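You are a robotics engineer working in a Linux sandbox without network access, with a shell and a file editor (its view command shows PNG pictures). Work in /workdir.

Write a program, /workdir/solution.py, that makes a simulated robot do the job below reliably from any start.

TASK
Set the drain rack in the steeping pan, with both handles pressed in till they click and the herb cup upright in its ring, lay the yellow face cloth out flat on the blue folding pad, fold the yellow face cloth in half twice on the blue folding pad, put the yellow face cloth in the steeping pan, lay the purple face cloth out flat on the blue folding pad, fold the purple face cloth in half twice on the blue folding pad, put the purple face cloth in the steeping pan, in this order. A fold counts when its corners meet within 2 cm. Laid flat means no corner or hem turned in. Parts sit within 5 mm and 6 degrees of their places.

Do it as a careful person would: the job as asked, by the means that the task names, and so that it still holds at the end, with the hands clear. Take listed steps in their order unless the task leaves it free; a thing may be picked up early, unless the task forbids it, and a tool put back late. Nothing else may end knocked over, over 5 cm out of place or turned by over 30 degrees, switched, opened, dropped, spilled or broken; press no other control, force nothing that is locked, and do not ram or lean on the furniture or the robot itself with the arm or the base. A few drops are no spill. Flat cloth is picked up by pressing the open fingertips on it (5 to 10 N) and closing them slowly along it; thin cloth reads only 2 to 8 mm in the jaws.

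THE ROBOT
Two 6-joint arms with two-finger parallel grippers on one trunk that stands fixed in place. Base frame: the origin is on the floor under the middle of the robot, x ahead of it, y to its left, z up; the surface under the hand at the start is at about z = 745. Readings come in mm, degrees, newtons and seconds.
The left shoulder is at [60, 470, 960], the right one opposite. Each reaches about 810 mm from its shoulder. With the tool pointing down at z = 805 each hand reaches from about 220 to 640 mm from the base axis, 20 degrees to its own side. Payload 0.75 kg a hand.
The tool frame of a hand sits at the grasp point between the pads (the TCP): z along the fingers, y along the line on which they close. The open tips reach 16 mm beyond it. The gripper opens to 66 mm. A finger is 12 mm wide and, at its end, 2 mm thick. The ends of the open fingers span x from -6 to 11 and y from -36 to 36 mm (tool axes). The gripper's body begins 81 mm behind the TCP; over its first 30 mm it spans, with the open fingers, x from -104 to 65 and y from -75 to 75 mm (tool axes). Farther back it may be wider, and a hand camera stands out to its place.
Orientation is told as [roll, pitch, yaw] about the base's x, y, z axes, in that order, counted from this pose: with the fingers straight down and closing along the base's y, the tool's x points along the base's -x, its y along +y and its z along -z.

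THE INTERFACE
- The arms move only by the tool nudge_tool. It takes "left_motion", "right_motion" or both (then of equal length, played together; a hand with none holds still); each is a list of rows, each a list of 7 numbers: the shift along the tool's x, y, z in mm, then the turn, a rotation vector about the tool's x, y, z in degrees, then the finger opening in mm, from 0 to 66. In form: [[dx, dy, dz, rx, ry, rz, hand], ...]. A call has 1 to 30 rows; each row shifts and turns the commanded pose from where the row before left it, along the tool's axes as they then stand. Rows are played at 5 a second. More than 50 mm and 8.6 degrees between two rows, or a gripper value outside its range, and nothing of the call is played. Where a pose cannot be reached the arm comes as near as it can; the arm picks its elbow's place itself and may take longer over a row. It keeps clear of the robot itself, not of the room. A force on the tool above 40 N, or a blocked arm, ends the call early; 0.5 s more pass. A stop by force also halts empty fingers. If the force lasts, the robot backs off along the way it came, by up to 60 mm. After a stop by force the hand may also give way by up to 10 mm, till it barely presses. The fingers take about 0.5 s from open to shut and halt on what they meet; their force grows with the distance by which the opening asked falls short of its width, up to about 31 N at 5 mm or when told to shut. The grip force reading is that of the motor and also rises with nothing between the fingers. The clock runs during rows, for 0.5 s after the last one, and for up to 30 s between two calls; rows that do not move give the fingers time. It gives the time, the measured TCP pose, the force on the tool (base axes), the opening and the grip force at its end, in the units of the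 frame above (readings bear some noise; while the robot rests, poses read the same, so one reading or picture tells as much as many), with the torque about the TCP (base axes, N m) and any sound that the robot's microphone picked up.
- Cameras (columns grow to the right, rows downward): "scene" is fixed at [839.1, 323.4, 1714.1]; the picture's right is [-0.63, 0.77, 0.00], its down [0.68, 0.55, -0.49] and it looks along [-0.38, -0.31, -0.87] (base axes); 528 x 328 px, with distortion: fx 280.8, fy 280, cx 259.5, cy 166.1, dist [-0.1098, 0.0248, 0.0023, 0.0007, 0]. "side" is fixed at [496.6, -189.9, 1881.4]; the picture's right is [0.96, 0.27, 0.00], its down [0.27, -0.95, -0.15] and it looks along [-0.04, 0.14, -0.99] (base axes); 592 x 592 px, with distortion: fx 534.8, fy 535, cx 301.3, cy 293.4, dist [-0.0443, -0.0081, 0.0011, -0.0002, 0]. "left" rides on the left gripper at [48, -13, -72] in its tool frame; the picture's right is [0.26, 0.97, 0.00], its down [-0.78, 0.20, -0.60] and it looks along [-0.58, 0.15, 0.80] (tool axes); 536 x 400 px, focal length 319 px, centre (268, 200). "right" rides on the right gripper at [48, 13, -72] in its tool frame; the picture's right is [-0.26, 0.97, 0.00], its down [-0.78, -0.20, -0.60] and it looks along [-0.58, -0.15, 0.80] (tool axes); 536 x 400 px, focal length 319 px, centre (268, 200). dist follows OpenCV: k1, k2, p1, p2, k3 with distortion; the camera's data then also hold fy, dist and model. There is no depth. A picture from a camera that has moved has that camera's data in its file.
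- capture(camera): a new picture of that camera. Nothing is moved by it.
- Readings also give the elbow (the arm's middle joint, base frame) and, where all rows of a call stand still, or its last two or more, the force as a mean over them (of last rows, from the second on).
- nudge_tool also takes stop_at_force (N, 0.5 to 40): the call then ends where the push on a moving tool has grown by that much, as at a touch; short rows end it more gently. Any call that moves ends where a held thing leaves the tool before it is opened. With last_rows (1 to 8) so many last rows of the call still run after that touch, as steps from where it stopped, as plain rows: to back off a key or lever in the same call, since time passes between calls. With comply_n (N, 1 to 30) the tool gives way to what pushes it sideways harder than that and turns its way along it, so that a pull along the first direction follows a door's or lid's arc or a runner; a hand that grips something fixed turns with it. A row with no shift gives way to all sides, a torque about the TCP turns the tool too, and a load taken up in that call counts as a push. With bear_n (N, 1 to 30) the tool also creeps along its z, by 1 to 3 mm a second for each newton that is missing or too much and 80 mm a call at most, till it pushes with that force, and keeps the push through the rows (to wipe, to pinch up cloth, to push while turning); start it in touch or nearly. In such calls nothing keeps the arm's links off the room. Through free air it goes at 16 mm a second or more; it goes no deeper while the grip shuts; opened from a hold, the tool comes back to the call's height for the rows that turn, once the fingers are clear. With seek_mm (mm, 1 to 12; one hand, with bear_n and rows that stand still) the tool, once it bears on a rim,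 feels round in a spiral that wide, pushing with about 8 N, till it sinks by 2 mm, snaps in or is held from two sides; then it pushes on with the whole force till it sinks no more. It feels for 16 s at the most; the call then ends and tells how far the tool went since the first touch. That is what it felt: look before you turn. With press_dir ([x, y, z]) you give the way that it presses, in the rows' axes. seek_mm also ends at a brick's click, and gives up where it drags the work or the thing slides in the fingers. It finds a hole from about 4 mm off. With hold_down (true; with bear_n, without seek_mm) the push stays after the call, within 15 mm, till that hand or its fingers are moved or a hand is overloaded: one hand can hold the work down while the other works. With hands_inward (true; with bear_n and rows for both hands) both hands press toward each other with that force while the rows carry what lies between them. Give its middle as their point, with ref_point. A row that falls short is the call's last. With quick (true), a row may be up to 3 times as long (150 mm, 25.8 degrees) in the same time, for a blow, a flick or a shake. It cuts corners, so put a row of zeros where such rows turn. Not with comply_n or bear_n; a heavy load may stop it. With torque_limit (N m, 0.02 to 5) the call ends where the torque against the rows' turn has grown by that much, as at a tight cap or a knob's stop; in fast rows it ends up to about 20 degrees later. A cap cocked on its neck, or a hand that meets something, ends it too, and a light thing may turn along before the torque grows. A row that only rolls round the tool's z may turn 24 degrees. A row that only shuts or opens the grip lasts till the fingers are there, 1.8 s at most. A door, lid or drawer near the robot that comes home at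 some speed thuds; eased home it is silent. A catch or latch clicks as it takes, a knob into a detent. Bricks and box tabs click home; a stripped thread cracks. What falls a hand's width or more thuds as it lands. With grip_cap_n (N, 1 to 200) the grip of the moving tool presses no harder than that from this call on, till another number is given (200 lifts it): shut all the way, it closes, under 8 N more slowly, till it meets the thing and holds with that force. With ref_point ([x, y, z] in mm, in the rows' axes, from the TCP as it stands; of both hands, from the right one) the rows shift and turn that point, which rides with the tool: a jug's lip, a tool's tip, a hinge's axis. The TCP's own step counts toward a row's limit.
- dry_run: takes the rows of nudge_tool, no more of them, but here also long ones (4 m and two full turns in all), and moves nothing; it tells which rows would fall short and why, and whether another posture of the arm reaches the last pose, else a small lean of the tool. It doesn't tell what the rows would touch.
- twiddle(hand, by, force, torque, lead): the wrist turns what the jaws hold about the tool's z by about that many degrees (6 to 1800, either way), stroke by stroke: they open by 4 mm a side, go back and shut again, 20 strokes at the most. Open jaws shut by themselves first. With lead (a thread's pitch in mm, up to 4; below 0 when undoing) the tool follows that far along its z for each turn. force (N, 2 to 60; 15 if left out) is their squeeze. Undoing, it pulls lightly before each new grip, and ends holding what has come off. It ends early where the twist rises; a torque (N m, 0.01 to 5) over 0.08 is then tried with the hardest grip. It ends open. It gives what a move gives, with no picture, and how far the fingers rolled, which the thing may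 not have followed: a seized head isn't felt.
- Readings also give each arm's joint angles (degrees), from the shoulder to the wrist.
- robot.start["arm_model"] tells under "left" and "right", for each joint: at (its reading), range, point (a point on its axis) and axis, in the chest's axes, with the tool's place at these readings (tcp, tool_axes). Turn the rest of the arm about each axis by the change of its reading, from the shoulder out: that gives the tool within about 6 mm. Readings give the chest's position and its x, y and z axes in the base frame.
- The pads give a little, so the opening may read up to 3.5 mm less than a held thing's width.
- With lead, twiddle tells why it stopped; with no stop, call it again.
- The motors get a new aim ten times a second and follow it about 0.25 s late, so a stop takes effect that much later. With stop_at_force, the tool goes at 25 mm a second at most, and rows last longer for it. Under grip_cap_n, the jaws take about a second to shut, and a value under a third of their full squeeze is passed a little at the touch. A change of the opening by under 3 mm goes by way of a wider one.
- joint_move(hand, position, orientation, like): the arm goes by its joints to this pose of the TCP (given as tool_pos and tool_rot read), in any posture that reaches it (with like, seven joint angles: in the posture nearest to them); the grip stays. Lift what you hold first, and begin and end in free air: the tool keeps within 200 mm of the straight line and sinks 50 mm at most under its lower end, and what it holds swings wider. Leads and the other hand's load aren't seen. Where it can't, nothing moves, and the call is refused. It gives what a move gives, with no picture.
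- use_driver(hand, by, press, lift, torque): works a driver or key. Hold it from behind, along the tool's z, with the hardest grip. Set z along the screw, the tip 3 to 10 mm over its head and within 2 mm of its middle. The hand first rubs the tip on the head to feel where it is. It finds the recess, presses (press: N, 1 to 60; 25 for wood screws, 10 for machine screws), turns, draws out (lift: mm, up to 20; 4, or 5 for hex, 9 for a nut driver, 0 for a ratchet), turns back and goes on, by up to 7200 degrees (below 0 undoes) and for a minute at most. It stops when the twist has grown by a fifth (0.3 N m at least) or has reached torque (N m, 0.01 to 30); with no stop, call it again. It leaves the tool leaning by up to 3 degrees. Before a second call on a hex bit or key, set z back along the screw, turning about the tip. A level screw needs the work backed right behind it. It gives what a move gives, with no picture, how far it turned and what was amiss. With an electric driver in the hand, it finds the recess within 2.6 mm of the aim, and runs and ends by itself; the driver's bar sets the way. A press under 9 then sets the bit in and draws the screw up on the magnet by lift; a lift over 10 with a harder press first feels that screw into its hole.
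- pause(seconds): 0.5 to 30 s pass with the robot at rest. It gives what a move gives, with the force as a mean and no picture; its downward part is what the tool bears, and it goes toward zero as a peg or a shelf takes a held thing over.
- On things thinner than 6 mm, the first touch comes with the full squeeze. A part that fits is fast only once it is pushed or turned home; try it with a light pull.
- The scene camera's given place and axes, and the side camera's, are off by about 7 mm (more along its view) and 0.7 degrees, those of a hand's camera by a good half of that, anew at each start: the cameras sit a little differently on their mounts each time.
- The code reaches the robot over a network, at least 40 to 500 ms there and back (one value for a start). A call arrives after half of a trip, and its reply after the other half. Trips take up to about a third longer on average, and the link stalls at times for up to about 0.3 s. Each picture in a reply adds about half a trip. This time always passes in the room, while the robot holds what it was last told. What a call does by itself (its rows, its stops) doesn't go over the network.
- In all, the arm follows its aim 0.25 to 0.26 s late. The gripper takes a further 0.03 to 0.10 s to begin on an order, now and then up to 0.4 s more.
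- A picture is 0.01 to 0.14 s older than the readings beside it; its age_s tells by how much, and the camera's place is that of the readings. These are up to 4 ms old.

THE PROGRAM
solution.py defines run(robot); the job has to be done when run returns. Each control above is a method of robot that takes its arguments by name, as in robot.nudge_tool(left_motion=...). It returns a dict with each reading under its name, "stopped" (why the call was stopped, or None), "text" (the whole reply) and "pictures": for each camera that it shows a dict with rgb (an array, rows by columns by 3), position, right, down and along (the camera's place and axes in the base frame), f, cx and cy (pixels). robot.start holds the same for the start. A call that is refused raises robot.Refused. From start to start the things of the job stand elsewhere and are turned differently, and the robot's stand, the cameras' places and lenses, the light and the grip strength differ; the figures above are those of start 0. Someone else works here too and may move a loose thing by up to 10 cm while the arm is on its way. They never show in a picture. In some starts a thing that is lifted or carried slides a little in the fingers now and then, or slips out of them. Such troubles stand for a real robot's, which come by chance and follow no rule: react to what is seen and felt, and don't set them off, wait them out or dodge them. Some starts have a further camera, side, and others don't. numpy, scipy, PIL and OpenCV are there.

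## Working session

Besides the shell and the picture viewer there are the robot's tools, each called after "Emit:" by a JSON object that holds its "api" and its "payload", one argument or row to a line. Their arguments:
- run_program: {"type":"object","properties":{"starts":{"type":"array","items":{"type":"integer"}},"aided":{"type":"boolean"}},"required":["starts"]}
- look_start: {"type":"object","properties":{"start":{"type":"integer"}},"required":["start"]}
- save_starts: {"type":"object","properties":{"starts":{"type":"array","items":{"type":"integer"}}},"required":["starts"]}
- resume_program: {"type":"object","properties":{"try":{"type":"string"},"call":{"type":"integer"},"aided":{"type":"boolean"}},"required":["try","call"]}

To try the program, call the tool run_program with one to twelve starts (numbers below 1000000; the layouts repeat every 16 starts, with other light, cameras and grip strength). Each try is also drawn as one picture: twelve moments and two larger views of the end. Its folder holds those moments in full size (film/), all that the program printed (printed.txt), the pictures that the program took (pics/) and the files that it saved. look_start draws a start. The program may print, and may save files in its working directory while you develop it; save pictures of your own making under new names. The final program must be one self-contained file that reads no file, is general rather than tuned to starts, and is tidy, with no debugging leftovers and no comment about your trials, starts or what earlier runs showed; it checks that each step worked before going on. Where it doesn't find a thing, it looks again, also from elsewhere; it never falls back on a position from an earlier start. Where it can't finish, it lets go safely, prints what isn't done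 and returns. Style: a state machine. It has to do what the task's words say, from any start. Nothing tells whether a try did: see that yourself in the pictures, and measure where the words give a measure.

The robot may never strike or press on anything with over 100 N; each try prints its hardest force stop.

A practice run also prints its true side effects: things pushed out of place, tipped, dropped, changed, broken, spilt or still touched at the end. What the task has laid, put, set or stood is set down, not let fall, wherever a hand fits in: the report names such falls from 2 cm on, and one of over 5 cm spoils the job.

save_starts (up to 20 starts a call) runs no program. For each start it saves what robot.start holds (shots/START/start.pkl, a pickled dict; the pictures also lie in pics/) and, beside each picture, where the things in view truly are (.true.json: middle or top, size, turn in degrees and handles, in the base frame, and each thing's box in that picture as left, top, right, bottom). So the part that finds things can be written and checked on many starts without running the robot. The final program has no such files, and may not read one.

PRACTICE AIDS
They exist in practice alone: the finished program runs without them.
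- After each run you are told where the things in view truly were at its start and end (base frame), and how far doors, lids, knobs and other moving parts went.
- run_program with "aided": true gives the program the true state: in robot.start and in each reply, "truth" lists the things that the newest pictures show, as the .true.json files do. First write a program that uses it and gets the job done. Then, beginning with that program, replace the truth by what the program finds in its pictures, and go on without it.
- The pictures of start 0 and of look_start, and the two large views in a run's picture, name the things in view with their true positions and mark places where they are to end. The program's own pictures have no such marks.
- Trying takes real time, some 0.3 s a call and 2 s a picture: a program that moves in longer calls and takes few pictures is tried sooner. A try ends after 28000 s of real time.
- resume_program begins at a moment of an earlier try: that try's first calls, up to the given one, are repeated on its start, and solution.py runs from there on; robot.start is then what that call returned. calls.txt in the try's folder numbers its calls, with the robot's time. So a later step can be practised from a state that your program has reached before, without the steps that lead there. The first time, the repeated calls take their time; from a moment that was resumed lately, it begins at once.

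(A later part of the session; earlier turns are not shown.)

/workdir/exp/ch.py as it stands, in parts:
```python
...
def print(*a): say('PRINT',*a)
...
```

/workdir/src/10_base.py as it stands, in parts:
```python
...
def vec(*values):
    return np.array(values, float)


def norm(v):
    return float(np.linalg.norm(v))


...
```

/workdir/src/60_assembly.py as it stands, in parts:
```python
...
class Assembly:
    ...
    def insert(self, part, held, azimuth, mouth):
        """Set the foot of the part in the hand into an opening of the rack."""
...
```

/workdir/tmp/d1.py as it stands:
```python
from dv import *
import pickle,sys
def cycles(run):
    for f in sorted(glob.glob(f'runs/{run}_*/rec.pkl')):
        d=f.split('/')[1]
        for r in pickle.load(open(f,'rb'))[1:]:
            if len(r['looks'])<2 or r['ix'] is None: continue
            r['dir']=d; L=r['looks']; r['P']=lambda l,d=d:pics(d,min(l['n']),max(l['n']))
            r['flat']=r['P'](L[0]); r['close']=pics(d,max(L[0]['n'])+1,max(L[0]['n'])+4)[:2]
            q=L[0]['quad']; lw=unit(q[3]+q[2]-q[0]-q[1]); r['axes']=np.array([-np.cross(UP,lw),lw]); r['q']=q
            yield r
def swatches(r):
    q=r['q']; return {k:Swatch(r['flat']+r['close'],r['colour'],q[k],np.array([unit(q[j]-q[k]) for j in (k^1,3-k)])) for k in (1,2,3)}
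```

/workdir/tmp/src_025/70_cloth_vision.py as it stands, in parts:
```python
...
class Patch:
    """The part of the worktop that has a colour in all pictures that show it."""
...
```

```bash
cd /workdir && cat src/60_assembly.py
```

```text
# ---------------------------------------------------------------- the rack, its handles and the cup

PIN_LENGTH, RING_DEPTH = 18.0, 12.0
SEATED_TOP = UP * (HANDLE_LENGTH - PIN_LENGTH)
KNOB_MIDDLE = UP * -9.0
CARRY_Z = 852.0
PECKS = np.array([(0, 0), (0, 0), (0, 2), (0, -2), (2.5, 0), (-2.5, 0), (2.5, 2.5), (-2.5, -2.5), (2.5, -2.5), (-2.5, 2.5),
                  (5, 0), (-5, 0)]) @ np.eye(2, 3)
DIP = ((9, 4, -5, -10, 52), (9, 4, -5, -10, 31), (9, 4, 2, -10, 30), (9, 2, 1.5, -8, 18), (9, 0, 0, 3, 12),
       (3, 0, 0, 2, 6), (0, 0, 0, 0, -3))
LOOKOUTS = ((330, 0), (340, -0.5), (400, -0.4), (390, 0.5), (450, -0.5))
SURVEY_POINTS = ((330, -500), (330, -330), (350, -170), (370, 0), (520, -200), (520, -500))


class Setback(Exception):
    """A step did not work; the state machine looks again and retries."""


class Part:
    """What the hand needs to know of an upright round part."""

    def __init__(self, name, field, profiles, length, width, depth, press):
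        self.name, self.field, self.profiles = name, field, profiles
        self.length, self.width, self.depth, self.press = length, width, depth, press

    def fit(self, pictures, top, reach):
        """The place of its top when it stands upright near a place, and how clearly it shows."""
        pose, score = fit_round([(picture, WORLD) for picture in pictures], self.field, self.profiles[:1],
                                Pose(top, np.eye(3)), (*reach, 0, 0))
        return pose.p, score

    def in_hand(self, pictures, held):
        """Its pose in the hand: the one given, unless the pictures show that it has slid or swung."""
        views = [(picture, picture.tool) for picture in pictures]
        same = fit_round(views, self.field, self.profiles, held, (1.5, 1, 1.5, 1.5, 2))[1]
        other, score = fit_round(views, self.field, self.profiles, held, (8, 1.5, 10, 2, 45))
        return other if score > 1.15 * same + 0.02 else held


HANDLE = Part("handle", blackness, (KNOB, *SHANK), HANDLE_LENGTH, 28.0, PIN_LENGTH, 18.0)
HERB_CUP = Part("herb cup", greenness, (CUP,), CUP_HEIGHT, 36.0, RING_DEPTH, 2.0)


class Assembly:
    """Sets the rack in the pan and fits its parts, all with the right hand."""

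    def __init__(self, body, rack):
        self.body, self.hand = body, body.right
        self.rack, self.pan, self.cup, self.knobs = rack, None, None, []
        self.seated, self.in_pan, self.cup_in = [False, False], False, False
        self.ring_votes, self.decoys, self.taken_at = [], [], None

    def accept_rack(self, picture, seen):
        self.rack = turned_like(seen, self.rack)
        self.ring_votes.append([ring_relief(picture, pose) for pose in (self.rack, self.rack @ HALF_TURN)])

    def see_rack(self, picture, trust=5.0):
        seen = locate_rack(picture, self.rack.p[2], self.rack, trust)
        if seen is not None:
            self.accept_rack(picture, seen)
        return seen is not None

    def rack_stays(self, picture):
        """False if the holes that a near picture shows are not where the rack was seen."""
        seen = locate_rack(picture, self.rack.p[2], self.rack, 1000)
        return seen is None or racks_apart(seen, self.rack).min() < 5

    def find_rack(self, pictures):
        """Take pictures till one shows the rack where it was seen before, for a part of it alone can mislead."""
        known = [self.rack]
        for picture in pictures:
            seen = locate_rack(picture, self.rack.p[2], known[-1])
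            if seen is None:
                continue
            if any(racks_apart(seen, pose).max() < 7 for pose in known):
                self.accept_rack(picture, seen)
                return picture
            known.append(seen)
        raise Setback("the rack was not found again")

    def ring(self):
        here, there = np.nanmedian(np.vstack([self.ring_votes, np.zeros(2)]), 0)
        return (self.rack if here > there else self.rack @ HALF_TURN).apply(RING)

    def seat_of(self, index):
        return self.rack.apply(SOCKETS[index] + SEATED_TOP)

    def cup_seat(self):
        return self.ring() + UP * (CUP_HEIGHT - RING_DEPTH)

    def sits_in_pan(self):
        return norm((self.rack.p - self.pan.p)[:2]) < 12 and self.rack.p[2] < PAD_Z + 4 and self.rack.R[2, 2] > 0.9994

    def posts(self, *but):
        """Everything that stands up from the bench, except at the places given."""
        posts = [(*top, 14) for top in self.knobs + [self.seat_of(i) for i in (0, 1) if self.seated[i]]]
        posts += [(*self.rack.apply(socket), 11) for socket in SOCKETS]
        posts += [(*self.cup, 18)] if self.cup is not None else []
        posts = [post for post in posts if all(norm(post[:2] - place[:2]) > 15 for place in but)]
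        return posts + [(*point, 5) for point in self.pan.apply(rectangle(RIM_INNER + 4, RIM_Z - PAD_Z, 8)[0])]

    def view(self, point, distance=340.0, lean=-10.0, twist=0.0):
        hand = self.hand
        if hand.pose.p[2] < 900:
            self.body.go(hand, hand.pose.shifted(UP * (910 - hand.pose.p[2])), ease=False)
        self.body.go(hand, hand.viewpoint(point, distance, lean, 0, twist), speed=200, spin=36)
        return self.body.look(hand)

    def views_of_rack(self, nearest=300.0):
        return (self.view(self.rack.p, nearest + more, -10, twist) for more, twist in ((0, 0), (80, 25), (80, -25), (140, 0)))

    def survey(self, shift=vec(0, 0)):
        """Look over the bench for the rack, the pan, the cup and the loose handles."""
        pictures = [self.view(vec(*(shift + point), 790)) for point in SURVEY_POINTS]
        self.find_rack(itertools.chain(sorted(pictures, key=lambda picture: norm(picture.tool.p - self.rack.p)), self.views_of_rack()))
        pan, clearness = spot_pan(pictures)
        if clearness < 0.25:
            raise Setback("the pan was not seen")
        self.pan = fit_pan(pictures, pan)[0]
        (cup, score), = spot_uprights(pictures, greenness, 18, 797, 1)
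        self.cup = vec(*cup[:2], TABLE_Z + CUP_HEIGHT) if score > 0.35 else None
        self.knobs = [level(place, TABLE_Z + HANDLE_LENGTH + 2) for place, score in spot_uprights(pictures, blackness, 14, 805, 8)
                      if score > 0.5 and (np.abs(self.rack.inverse().apply(place)[:2]) > RACK_HALF).any()
                      and all(norm((place - decoy)[:2]) > 10 for decoy in self.decoys[-3:])]
        self.knobs = sorted(self.knobs, key=lambda top: top[0] < 272)[:self.seated.count(False)]

    def take(self, part, top, target):
        """Pick a part up for a place; gives its top's pose in the hand, and the azimuth for that place."""
        body, hand, opening = self.body, self.hand, part.width + 22
        posts = self.posts(top, target)
        pictures = [self.view(top, 210, -18)]
        rough, (top, score) = top, part.fit(pictures, top, (12, 12, 0))
        if score < 0.25:
            self.decoys.append(rough)
            raise Setback(f"the {part.name} is no longer where it was seen")
        lean, take, put = plan_transfer(hand, top + KNOB_MIDDLE, target + KNOB_MIDDLE, opening, posts)
        R = tilted(take, lean)
        body.go(hand, gripping(top + UP * 60, R), gripping(top + UP * 28, R), opening=opening, speed=130)
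        for stage in range(2):
            pictures.append(body.look(hand))
            top = part.fit(pictures, top, (3, 3, 3.5 - stage))[0]
            if part.fit(pictures[-1:], top, (1, 1, 0))[1] < 0.2:
                self.decoys.append(rough)
                raise Setback(f"the {part.name} was moved")
            if stage == 0:
                body.go(hand, gripping(top + KNOB_MIDDLE, R), speed=60)
                body.settle({hand: gripping(top + KNOB_MIDDLE, R)})
        body.grip([hand], 0, 1.0)
        if abs(hand.opening - part.width + 1.5) > 4:
            raise Setback(f"the {part.name} was missed")
        self.taken_at = hand.pose
        held = hand.pose.inverse() @ Pose(top, turn(UP * take))
        held.p[1] = 0
        return held, put

    def carry(self, part, *poses, **options):
        """Move with a part in the hand; a stop by force is tried once more, since a stretched arm reads its own friction."""
        stopped = self.body.go(self.hand, *poses, **options)
        if stopped and self.hand.opening > part.width - 7 and "left the tool" not in stopped:
            ahead = int(np.argmin([norm(pose.p - self.hand.pose.p) for pose in poses]))
            stopped = self.body.go(self.hand, *poses[ahead:], **dict(options, speed=50, spin=14))
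        if stopped or self.hand.opening < part.width - 7:
            raise Setback(f"the {part.name} slipped or met something")

    def let_go(self):
        """After a setback: put back what the hand still holds, open, and rise."""
        body, hand = self.body, self.hand
        if self.taken_at is not None:
            body.grip([hand], 0, 0.4)
            if hand.opening > 15:
                high = max(hand.pose.p[2], self.taken_at.p[2] + 85)
                body.go(hand, *[Pose(vec(*pose.p[:2], high), pose.R) for pose in (hand.pose, self.taken_at)], speed=100)
                body.go(hand, self.taken_at, speed=50, free=False)
        self.release(max(hand.opening, 28))

    def release(self, width):
        self.taken_at = None
        self.body.grip([self.hand], width + 20, 0.6)
        self.body.go(self.hand, self.hand.pose.shifted(UP * 60), speed=100)

    def insert(self, part, held, azimuth, mouth):
        """Set the foot of the part in the hand into an opening of the rack."""
        body, hand = self.body, self.hand

        def over(height, aside=np.zeros(3)):
            upright = Pose(mouth() + UP * (part.length + height), turn(UP * azimuth))
            return upright.shifted(upright.R @ aside) @ held.inverse()

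        def sunk():
            return over(0).p[2] - hand.pose.p[2]

        def lookouts():
            """Pictures of the rack; a wide part hides the middle of the view, so they are taken past its side."""
            for distance, beside in LOOKOUTS[part is HERB_CUP:]:
                sight = unit(unit(TIP_MIDDLE - hand.mount.p) + hand.mount.R @ vec(beside, -0.4 * abs(beside), 0))
                point = self.rack.p - over(0).R @ (hand.mount.p + distance * sight)
                point[2] = max(point[2], over(CARRY_Z - mouth()[2]).p[2])
                self.carry(part, Pose(level(hand.pose.p, point[2]), hand.pose.R), Pose(point, over(0).R), speed=130)
                yield body.look(hand)

        def approach():
            picture = self.find_rack(lookouts())
            self.carry(part, over(CARRY_Z - mouth()[2]), over(25), speed=110)
            return [picture, body.look(hand)]

        pictures = approach()
        if not self.rack_stays(pictures[-1]):
            pictures = approach()
        for count, aside in enumerate(PECKS, 1):
            held = part.in_hand(pictures, held)
            body.heard = ""
            self.carry(part, over(8, aside), speed=60, spin=14)
            body.settle({hand: over(8, aside)})
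            body.go(hand, over(-10, aside), speed=18, free=False, ease=False)
            if 1.8 < sunk() < 6:
                body.go(hand, *[over(-11, aside + vec(0, side, 0)) for side in (2, -2, 0)], speed=8, free=False, ease=False)
            if sunk() >= 6 and self.press_home(part, over(-part.depth, aside)):
                body.go(hand, hand.pose, free=False)
                return self.release(part.width)
            self.carry(part, hand.pose.shifted(UP * 20), over(40), speed=60)
            if count % 4 == 2:
                pictures = approach()
            else:
                pictures = [body.look(hand)]
                self.carry(part, over(18), speed=60)
                pictures.append(body.look(hand))
        raise Setback(f"the {part.name} did not go home in its hole")

    def press_home(self, part, home):
        """Push harder and harder till it clicks; the cup has no catch, and only has to reach the plate."""
        for lead in np.arange(min(part.press, 6), part.press + 1, 4):
            self.body.go(self.hand, home.shifted(-UP * lead), speed=25, free=False, ease=False)
            if "snap" in self.body.heard:
                return True
        return part is HERB_CUP and self.hand.pose.p[2] < home.p[2] + 5

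    def fit_handle(self):
        if not self.knobs:
            raise Setback("no loose handle was seen")
        index = min((i for i in (0, 1) if not self.seated[i]), key=lambda i: norm(self.seat_of(i) - self.hand.shoulder))
        self.knobs.sort(key=lambda top: norm(top - self.rack.p))
        self.seat_handle(index, *self.take(HANDLE, self.knobs.pop(0), self.seat_of(index)))

    def seat_handle(self, index, held, azimuth):
        self.insert(HANDLE, held, azimuth, lambda: self.rack.apply(SOCKETS[index]))
        self.seated[index] = True

    def fit_cup(self):
        if self.cup is None:
            raise Setback("the herb cup was not seen")
        self.insert(HERB_CUP, *self.take(HERB_CUP, self.cup, self.cup_seat()), self.ring)
        self.cup, self.cup_in = self.cup_seat(), self.cup_stands()
        if not self.cup_in:
            raise Setback("the herb cup does not stand in its ring")

    def cup_stands(self):
        pictures = [self.view(self.cup_seat(), 300, 0, twist) for twist in (20, -20)]
        (top, score), = spot_uprights(pictures, greenness, 18, self.cup_seat()[2] - 6, 1)
        return score > 0.35 and norm((top - self.cup_seat())[:2]) < 9

    def plan_carry(self, index):
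        """A grasp on a seated handle that closes along the rack, in the rack's frame, and the rack's pose in the pan."""
        hand, knob = self.hand, SOCKETS[index] + SEATED_TOP + KNOB_MIDDLE
        posts = self.posts(self.seat_of(index))
        plans = []
        for home in (self.pan, self.pan @ HALF_TURN):
            for azimuth in (0, 180):
                for skew in (-10, 0, 10):
                    for lean in range(-10, 56, 5):
                        grasp = gripping(knob, tilted(azimuth + skew, lean))
                        score = merit(hand, self.rack @ grasp, 48, posts, 10) + merit(hand, home @ grasp, 48, posts, 90)
                        plans.append((score - 0.25 * abs(lean - 20) - 0.5 * abs(skew), len(plans), grasp, home))
        return max(plans)[2:]

    def set_rack(self):
        """Carry the rack by one handle, and dip it into the pan far corner first."""
        body, hand, index = self.body, self.hand, self.seated.index(True)
        views = [self.view(self.pan.apply(vec(0, along, 40)), 330, -20, twist) for along, twist in ((-50, 20), (50, -20))]
        self.pan, clearness = fit_pan(views, self.pan)
        if clearness < 0.2:
            raise Setback("the pan is no longer where it was seen")
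        self.find_rack(itertools.chain([self.view((self.rack.p + self.seat_of(index)) / 2, 300, 0)], self.views_of_rack(340)))
        grasp, home = self.plan_carry(index)
        body.go(hand, (self.rack @ grasp).shifted(UP * 100), (self.rack @ grasp).shifted(UP * 30), opening=48)
        knob, score = HANDLE.fit([body.look(hand)], self.seat_of(index), (5, 5, 0))
        if score < 0.3:
            raise Setback("the rack was moved")
        self.rack = self.rack.shifted(knob - self.seat_of(index))
        body.go(hand, self.rack @ grasp, speed=60)
        body.settle({hand: self.rack @ grasp})
        body.grip([hand], 0, 1.0)
        self.taken_at, grasp = hand.pose, self.rack.inverse() @ hand.pose
        body.heard = ""
        self.carry(HANDLE, hand.pose.shifted(UP * 25), speed=30, ease=False)
        if "pop" not in body.heard:
            raised = Pose(level(self.rack.p, PAD_Z + 85), turn(UP * bearing(self.rack.R[:, 0])))
            self.carry(HANDLE, raised @ grasp, home.shifted(UP * 85) @ grasp, speed=90, spin=22)
        if "pop" in body.heard:
            self.seated[index], azimuth = False, bearing(np.cross(self.taken_at.R[:, 1], UP))
            self.seat_handle(index, self.taken_at.inverse() @ Pose(self.seat_of(index), turn(UP * azimuth)), azimuth)
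            raise Setback("the handle came out of the rack and was pressed in again")
        self.rack = hand.pose @ grasp.inverse()
        knob = self.seat_of(index)
        if self.see_rack(body.look(hand), trust=100) and norm(self.seat_of(index) - knob) < 9:
            self.rack = self.rack.shifted((knob - self.seat_of(index)) * (0.5, 0.5, 1))
            grasp = self.rack.inverse() @ hand.pose
        far, way = 1 - 2 * index, []
        corner = vec(RACK_HALF[0], far * RACK_HALF[1], 6)
        for pitch, roll, aside, ahead, height in DIP:
            R = turn([-far * pitch, 0, 0]) @ turn([0, roll, 0])
            way.append(home @ Pose(corner + vec(aside, far * ahead, height) - R @ corner, R) @ grasp)
        self.carry(HANDLE, way[0], speed=70, spin=14)
        self.carry(HANDLE, *way[1:], speed=30, spin=7, free=False, ease=False)
        self.rack = hand.pose @ grasp.inverse()
        self.release(HANDLE.width)
        self.find_rack(self.views_of_rack())
        if not self.sits_in_pan():
            raise Setback("the rack does not sit in the pan")
        self.pan, self.in_pan = self.rack, True
```

```bash
cd /workdir && sed -n 246,275p src/75_cloth.py; cat tmp/s2.py; cat tmp/s3.py; cat dv.py; cat tmp/f2.py
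```

```text
            poses += [poses[-1].shifted(way * share + UP * rise) for share, rise in ((0.33, 3), (0.67, 7), (1, 14), (1.1, 40), (1.1, 70), (1.1, 100))]
            commands = hand.commands([hand.within_reach(pose) for pose in poses], False)
            rows[hand] = [hand.row_to(command, each) for command, each in zip(commands, [*widths, *[width] * 6])]
        if self.body.play(rows):
            self.body.grip(exits, width, 0.4)
            self.body.travel({hand: [hand.pose.shifted(UP * 90)] for hand in exits}, speed=130, ease=False)

    def recover(self):
        """After a setback: lower whatever is still held, and let go."""
        held = {hand: level(hand.tips, PAD_Z + 25) for hand in self.body.hands if holds(hand)}
        ways = {hand: [holding(hand, point, bearing(point - hand.shoulder))] for hand, point in held.items() if hand.tips[2] > point[2] + 15}
        if ways:
            self.body.travel(ways, speed=120, free=False)
        low = {hand: STRAIGHT_UP for hand in self.body.hands if hand.tips[2] < PAD_Z + 120 or hand.asked < 20}
        if low:
            self.let_go(low)
        self.place = np.mean(list(held.values()), 0) if ways else self.place

    # ---- laying it out

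    def hang(self):
        """Let the cloth hang from one corner and trail it out over the pad, away from the pan."""
        body, options = self.body, []
        for corner in self.patch.corners:
            far = norm(corner.point - self.patch.middle)
            for hand in body.hands:
                plans = self.pinches(hand, corner, lambda azimuth: 0.15 * abs(abs(wrap(azimuth + 90 - bearing(corner.outward), 180)) - 45))
                if plans:
                    keen = 60 * corner.neatness + 0.3 * far - 0.2 * corner.angle - 0.3 * plans[0].cost + self.dice.uniform(0, 15 * self.misses)
                    if self.layered:
import pickle,glob,numpy as np,sys
I=lambda a:np.round(a).astype(int).tolist()
sp=lambda c:np.linalg.norm(c[:,None,:2]-c[None,:,:2],axis=2).max()
for f in sorted(glob.glob('runs/%s_*/rec.pkl'%sys.argv[1])):
    for r in pickle.load(open(f,'rb'))[1:]:
        L=r['looks']; ix=r['ix']
        H=[l for l in L if l['state']=='EVEN_HEM' and l['true'] is not None]; C=[l for l in L if l['state']=='EVEN_CORNERS' and l['true'] is not None]; S=[l for l in L if l['state']=='CHECK_CLOTH' and l['true'] is not None]
        s=f"{r['start']} {r['colour'][0]} "
        if H:
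            for l in (H[0],H[-1]): c=l['true'][ix]; s+=f"h{I((c[1]-c[0])[:2])}{I((c[2]-c[3])[:2])} "
        if C:
            for l in (C[0],C[-1]): c=l['true'][ix]; s+=f"| {sp(c):.0f} {I((c[1:]-c[0])[:,:2])} "
        if S: c=S[0]['true'][ix]; s+=f"| STOW {list(r['v'].values())} jaw {r['stow_Pr']['jaw']:.1f} {sp(c):.0f} {I((c-c[2])[:,:2])}"
        print(s.replace(', ',','))
import pickle,glob,numpy as np,sys
I=lambda a:np.round(a).astype(int).tolist()
for f in sorted(glob.glob('runs/%s_*/rec.pkl'%sys.argv[1])):
    for r in pickle.load(open(f,'rb'))[1:]:
        if 'stow_Pr' not in r or r.get('stow_held') is None: continue
        L=r['looks']; ix=r['ix']; P=r['stow_Pr']
        C=[l for l in L if l['state']=='EVEN_CORNERS' and l['true'] is not None][-1]['true'][ix]; S=[l for l in L if l['state']=='CHECK_CLOTH' and l['true'] is not None][0]['true'][ix]
        print(r['start'],r['colour'][0],list(r['v'].values()),'jaw',P['jaw'],r['stow_Er']['jaw'],'F',I(P['F']),'off',I(P['off']),'shut',I(P['shut']-P['spot']),r['stow_pinched_n'],r['stow_held_n'])
        o=r['off']
        print('     before',I(C-o-P['shut']),'\n     pinched',I(r['stow_pinched'][ix]-o-P['shut']-[0,0,22]),'\n     held',I(r['stow_held'][ix]-o-r['stow_Er']['tips']),'\n     end',I(S-o-r['stow_Er']['tips']))
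from dev import *
for f in sorted(glob.glob('/workdir/src/[2-9]*.py')): exec(open(f).read())
from fake import *
import time,dv
Swatch.find=lambda s,P,g,ax:g
for pad in((495,5),(445,55),(445,-95)):
    f,b,W=setup(pad); px,py=pad; my=py+np.clip(15-py,0,25); nx=np.clip(300,px-169,px-155); W.shelf=W.shelf.shifted(UP*10)
    def do(name,poly,fn,d=480):
        f.poly=poly; W.place=vec(*np.mean(poly,0),749); n=f.n
        try: f.stat={}; W.inspect(d); t1=f.t; k=f.n-n; fn()
        except Setback as e: print('SETBACK',e)
        print(pad,name,k,len(W.patch.unseen),f'{f.t-t1:.0f}s',{k:(v[0],v[1]-n) for k,v in f.stat.items()})
    do('fold1',rect(nx+137,my,275,275,0),W.fold_once); W.first_gaps()
    do('even',rect(nx+69,my,137,275,0),lambda:W.even_hem(vec(10,5,12,-4).reshape(2,2)),350)
    do('fold2',rect(nx+69,my,137,275,0),W.fold_twice,350); W.second_gap()
    do('even2',rect(nx+69,-15,137,140,0),lambda:W.stroke({b.right:(vec(nx,-85,770),W.axes,vec(3,-10,0))},4),350)
    for W.st_carry,W.st_lay,W.st_share in((0,0,.15),(24,24,.25)): do('stow',rect(nx+69,-15,137,140,0),W.stow,350)
```

```bash
cd /workdir && cat > tmp/p1.py <<'E'
import sys; sys.path.insert(0,'tmp')
from d1 import *
I=lambda a:np.round(a).astype(int).tolist()
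sp=lambda c:np.linalg.norm(c[:,None,:2]-c[None,:,:2],axis=2).max()
for r in cycles(sys.argv[1]):
    S=[l for l in r['looks'] if l['state']=='CHECK_CLOTH' and l['true'] is not None]
    if not S: continue
    l=S[0]; c=l['true'][r['ix']]; P=r['P'](l)
    p=Patch(P,r['colour'],r['shelf'][2]+12)
    if not p.found: print('none'); continue
    cen,size,ang=cv2.minAreaRect(p.rim[:,:2].astype(np.float32))
    o=[r.get('other_'+k) for k in('STOW','CHECK_CLOTH')]
    print(r['dir'][4:],r['colour'][0],l['n'],'spread',int(sp(c)),'size',I(sorted(size)),'area',int(p.area/100),'mid',I(vec(*cen)-r['shelf'][:2]),'z',I(c[:,2]),'other',[int(sp(x)) for x in o if x is not None and x.ndim==2 and r['colour']=='purple'])
    last=l['t']
print(last)
E
timeout 200 ./py tmp/p1.py 027
```

```text
start72 y [473] spread 59 size [224, 227] area 333 mid [-23, -131] z [762, 766, 1036, 829] other []
start73 y [327] spread 16 size [143, 146] area 200 mid [-12, 10] z [761, 765, 771, 780] other []
start73 p [449] spread 125 size [167, 175] area 219 mid [-25, 21] z [785, 785, 792, 797] other [16, 16]
start74 y [374, 375] spread 334 size [166, 306] area 329 mid [-64, 130] z [748, 787, 798, 753] other []
start75 y [298] spread 20 size [143, 146] area 200 mid [-13, 4] z [762, 770, 776, 784] other []
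start75 p [417] spread 82 size [160, 164] area 214 mid [-24, 16] z [784, 790, 793, 793] other [20, 21]
start76 y [321] spread 10 size [140, 142] area 193 mid [-16, 14] z [762, 767, 768, 783] other []
start76 p [500] spread 112 size [167, 174] area 226 mid [-23, 26] z [786, 784, 790, 795] other [10, 16]
start77 y [364] spread 65 size [161, 162] area 219 mid [-25, 24] z [761, 761, 767, 773] other []
start77 p [531] spread 121 size [171, 182] area 233 mid [-30, 23] z [792, 777, 783, 788] other [65, 65]
start78 y [371] spread 13 size [144, 148] area 199 mid [-11, 12] z [761, 768, 773, 773] other []
start78 p [506] spread 62 size [138, 154] area 181 mid [-28, 24] z [790, 794, 784, 801] other [13, 13]
start79 y [368] spread 97 size [163, 176] area 219 mid [-32, 24] z [761, 761, 768, 774] other []
start80 y [379] spread 85 size [166, 169] area 222 mid [-27, 22] z [764, 764, 768, 773] other []
start81 y [289] spread 19 size [147, 149] area 202 mid [-21, 4] z [764, 774, 780, 792] other []
start82 y [437] spread 14 size [143, 145] area 201 mid [-13, 18] z [762, 770, 774, 776] other []
start82 p [569] spread 66 size [144, 166] area 209 mid [-10, 15] z [787, 784, 788, 796] other [14, 15]
{'name': 'face cloth', 'centre': [486.0, -263.0, 795.0], 'corners': [[429.0, -348.0, 784.0], [552.0, -335.0, 803.0], [559.0, -205.0, 796.0], [430.0, -178.0, 784.0]], 'top_z': 812.0, 'own_corners': [[419.0, -324.0, 796.0], [413.0, -283.0, 787.0], [429.0, -348.0, 784.0], [425.0, -343.0, 788.0]], 'lies_open': 0.29}
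```

```bash
cd /workdir && python3 tmp/s3.py 027 | sed 's/, /,/g' | grep -A4 ' p '
```

```text
73 p [0.15,12,29,0,0] jaw 6.6 6.6 F [2,3,12] off [-1,2,0] shut [-2,-3,-7] 440 443
     before [[-23,-12,-5],[-20,-8,0],[-22,-19,6],[-24,-1,13]] 
     pinched [[-22,-12,-23],[-21,-13,-6],[-25,-17,12],[-30,-7,9]] 
     held [[-59,92,-16],[-14,-12,1],[-20,-6,18],[-24,0,9]] 
     end [[-59,93,-16],[-15,-24,-16],[-23,-26,-9],[-27,-8,-4]]
--
75 p [0.25,12,29,0,0] jaw 5.7 5.7 F [2,2,8] off [-1,0,1] shut [-1,-2,-4] 408 411
     before [[-36,-9,-10],[-42,-10,1],[-36,-19,3],[-43,-3,6]] 
     pinched [[-36,-9,-29],[-46,-10,-5],[-40,-12,10],[-47,-5,4]] 
     held [[-74,50,-17],[-41,-10,4],[-36,-4,18],[-42,-1,9]] 
     end [[-74,50,-17],[-42,-21,-11],[-36,-23,-8],[-43,-3,-8]]
--
76 p [0.25,6,29,0,0] jaw 14.5 7.3 F [1,-2,12] off [2,0,1] shut [0,-4,-7] 493 496
     before [[-33,-9,-7],[-37,-20,2],[-32,-24,4],[-43,-7,8]] 
     pinched [[-35,-10,-9],[-33,-20,2],[-34,-16,17],[-41,5,20]] 
     held [[-82,59,-17],[-23,-23,5],[-33,-5,24],[-39,7,19]] 
     end [[-83,59,-17],[-30,-40,-19],[-32,-31,-13],[-44,-12,-8]]
--
77 p [0.15,12,24,24,24] jaw 6.9 6.9 F [-3,-2,9] off [-1,-5,-7] shut [-1,-4,-6] 521 525
     before [[-24,-4,-4],[-20,-8,0],[-17,-15,7],[-24,-3,11]] 
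     pinched [[-24,-4,-23],[-19,-10,-4],[-15,-13,15],[-24,-5,11]] 
     held [[-64,84,-10],[-22,-9,-1],[-18,-12,19],[-28,-3,15]] 
     end [[-64,84,-10],[-21,-14,-25],[-18,-28,-19],[-26,-22,-14]]
--
78 p [0.15,12,29,0,0] jaw 6.0 5.6 F [2,0,11] off [2,0,1] shut [-1,-3,-6] 497 500
     before [[-19,-2,-9],[-22,-13,-4],[-27,-6,-1],[-17,-5,10]] 
     pinched [[-19,-1,-26],[-20,-13,-7],[-25,-11,-6],[-20,-3,3]] 
     held [[-41,31,-15],[-20,-8,5],[-26,-7,4],[-20,4,9]] 
     end [[-42,40,-13],[-14,-16,-9],[-21,-1,-19],[-19,6,-2]]
--
82 p [0.25,12,29,0,0] jaw 7.7 7.6 F [0,-2,14] off [1,0,1] shut [0,-1,-5] 560 563
     before [[-39,-12,-9],[-36,-17,-4],[-33,-19,1],[-37,-6,8]] 
     pinched [[-39,-12,-31],[-37,-16,-6],[-33,-18,6],[-37,-7,4]] 
     held [[-42,37,-16],[-29,-14,6],[-29,-6,16],[-35,3,7]] 
     end [[-42,37,-16],[-26,-28,-19],[-30,-23,-15],[-36,-4,-7]]
```

```bash
cd /workdir && python3 tmp/s3.py 027 | sed 's/, /,/g' | grep -A4 -E '^(73|75|76|78|81|82) y' | grep -v '^--'; python3 tmp/s3.py 027 | sed 's/, /,/g' | grep -A2 -E '^(72|74|77|79|80) y' | grep -v '^--'
```

```text
73 y [0.25,6,29,0,0] jaw 10.5 10.5 F [-1,-3,15] off [1,0,0] shut [-1,-2,-7] 319 323
     before [[-39,-17,-8],[-38,-21,-3],[-37,-30,2],[-41,-17,11]] 
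     pinched [[-41,-16,-9],[-38,-21,0],[-37,-28,9],[-42,-14,20]] 
     held [[-35,-20,1],[-33,-16,14],[-34,-14,26],[-38,2,25]] 
     end [[-36,-35,-21],[-31,-41,-17],[-31,-42,-11],[-38,-27,-2]]
75 y [0.25,6,24,0,0] jaw 7.6 6.4 F [4,0,15] off [3,-2,0] shut [0,-3,-5] 291 294
     before [[-39,-13,-7],[-42,-16,0],[-40,-27,4],[-50,-12,14]] 
     pinched [[-34,-14,-10],[-38,-16,2],[-36,-24,15],[-40,-6,33]] 
     held [[-28,-32,-17],[-38,-15,6],[-36,-14,22],[-40,7,33]] 
     end [[-33,-32,-18],[-38,-36,-10],[-37,-42,-4],[-47,-24,4]]
76 y [0.25,12,24,24,24] jaw 7.8 7.7 F [2,2,16] off [1,0,0] shut [4,-1,-3] 314 317
     before [[-43,-13,-9],[-40,-15,-4],[-43,-18,1],[-42,-5,13]] 
     pinched [[-37,-14,-15],[-34,-18,-8],[-36,-21,9],[-33,-6,19]] 
     held [[-34,-15,-13],[-33,-12,-8],[-35,-20,15],[-32,-5,27]] 
     end [[-37,-18,-21],[-35,-14,-16],[-37,-24,-15],[-38,-19,0]]
78 y [0.25,6,24,24,24] jaw 8.8 9.1 F [2,-1,15] off [2,-1,1] shut [-1,-1,-5] 363 367
     before [[-41,-16,-7],[-41,-22,3],[-38,-18,6],[-42,-16,9]] 
     pinched [[-36,-13,-10],[-35,-17,8],[-34,-13,12],[-38,-12,17]] 
     held [[-37,-15,-7],[-36,-19,9],[-36,-14,15],[-41,-13,19]] 
     end [[-38,-19,-20],[-38,-32,-13],[-34,-27,-8],[-41,-22,-8]]
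81 y [0.15,6,24,0,0] jaw 8.5 8.3 F [2,-2,15] off [3,1,1] shut [1,0,-5] 281 285
     before [[-23,-20,-5],[-25,-27,2],[-21,-30,6],[-24,-16,16]] 
     pinched [[-23,-16,-6],[-26,-22,7],[-20,-24,5],[-22,-14,20]] 
     held [[-19,-10,4],[-23,-3,18],[-18,-11,16],[-19,4,26]] 
     end [[-31,-25,-15],[-31,-30,-5],[-17,-36,1],[-23,-17,13]]
82 y [0.25,12,29,24,24] jaw 8.1 7.9 F [-2,-5,16] off [-1,1,1] shut [0,-2,-6] 430 433
     before [[-39,-9,-6],[-35,-17,1],[-33,-16,7],[-42,-5,7]] 
     pinched [[-42,-3,-12],[-34,-8,6],[-32,-6,14],[-41,-3,17]] 
     held [[-34,-11,-9],[-28,-7,11],[-26,-4,18],[-35,-1,22]] 
     end [[-37,-13,-17],[-31,-25,-9],[-28,-22,-5],[-37,-12,-3]]
72 y [0.25,12,29,0,0] jaw 6.2 5.9 F [0,0,10] off [-1,-1,0] shut [-1,-3,-6] 461 465
     before [[-40,-5,-8],[-39,-10,-3],[-38,-17,2],[-36,-4,11]] 
     pinched [[-40,-5,-30],[-39,-10,-5],[-34,-17,11],[-30,-8,14]] 
74 y [0.15,12,24,12,12] jaw 2.5 2.5 F [4,6,12] off [2,5,8] shut [-2,-2,-4] 365 368
     before [[-36,29,-8],[-17,-23,-5],[-30,3,-3],[-27,5,5]] 
     pinched [[-37,29,-30],[-26,-3,0],[-28,5,-17],[-28,9,-3]] 
77 y [0.15,12,29,12,12] jaw 6.4 5.7 F [0,2,8] off [0,1,0] shut [1,-4,-7] 356 360
     before [[-24,-8,-7],[-23,-14,-2],[-14,-13,4],[-30,-3,11]] 
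     pinched [[-24,-9,-29],[-23,-11,-2],[-17,-6,5],[-29,-2,11]] 
79 y [0.15,12,29,0,0] jaw 6.7 6.6 F [-2,1,4] off [0,-2,1] shut [-2,-2,-5] 358 362
     before [[-20,-8,-9],[-19,-18,-2],[-15,-18,3],[-22,-4,10]] 
     pinched [[-19,-8,-31],[-18,-15,4],[-12,-12,18],[-21,-1,15]] 
80 y [0.25,12,24,0,0] jaw 7.2 7.3 F [3,0,14] off [2,-1,0] shut [-1,0,-6] 370 373
     before [[-44,-11,-6],[-38,-23,3],[-38,-24,9],[-49,-8,12]] 
     pinched [[-44,-11,-27],[-41,-17,4],[-38,-17,14],[-46,-11,21]] 
```

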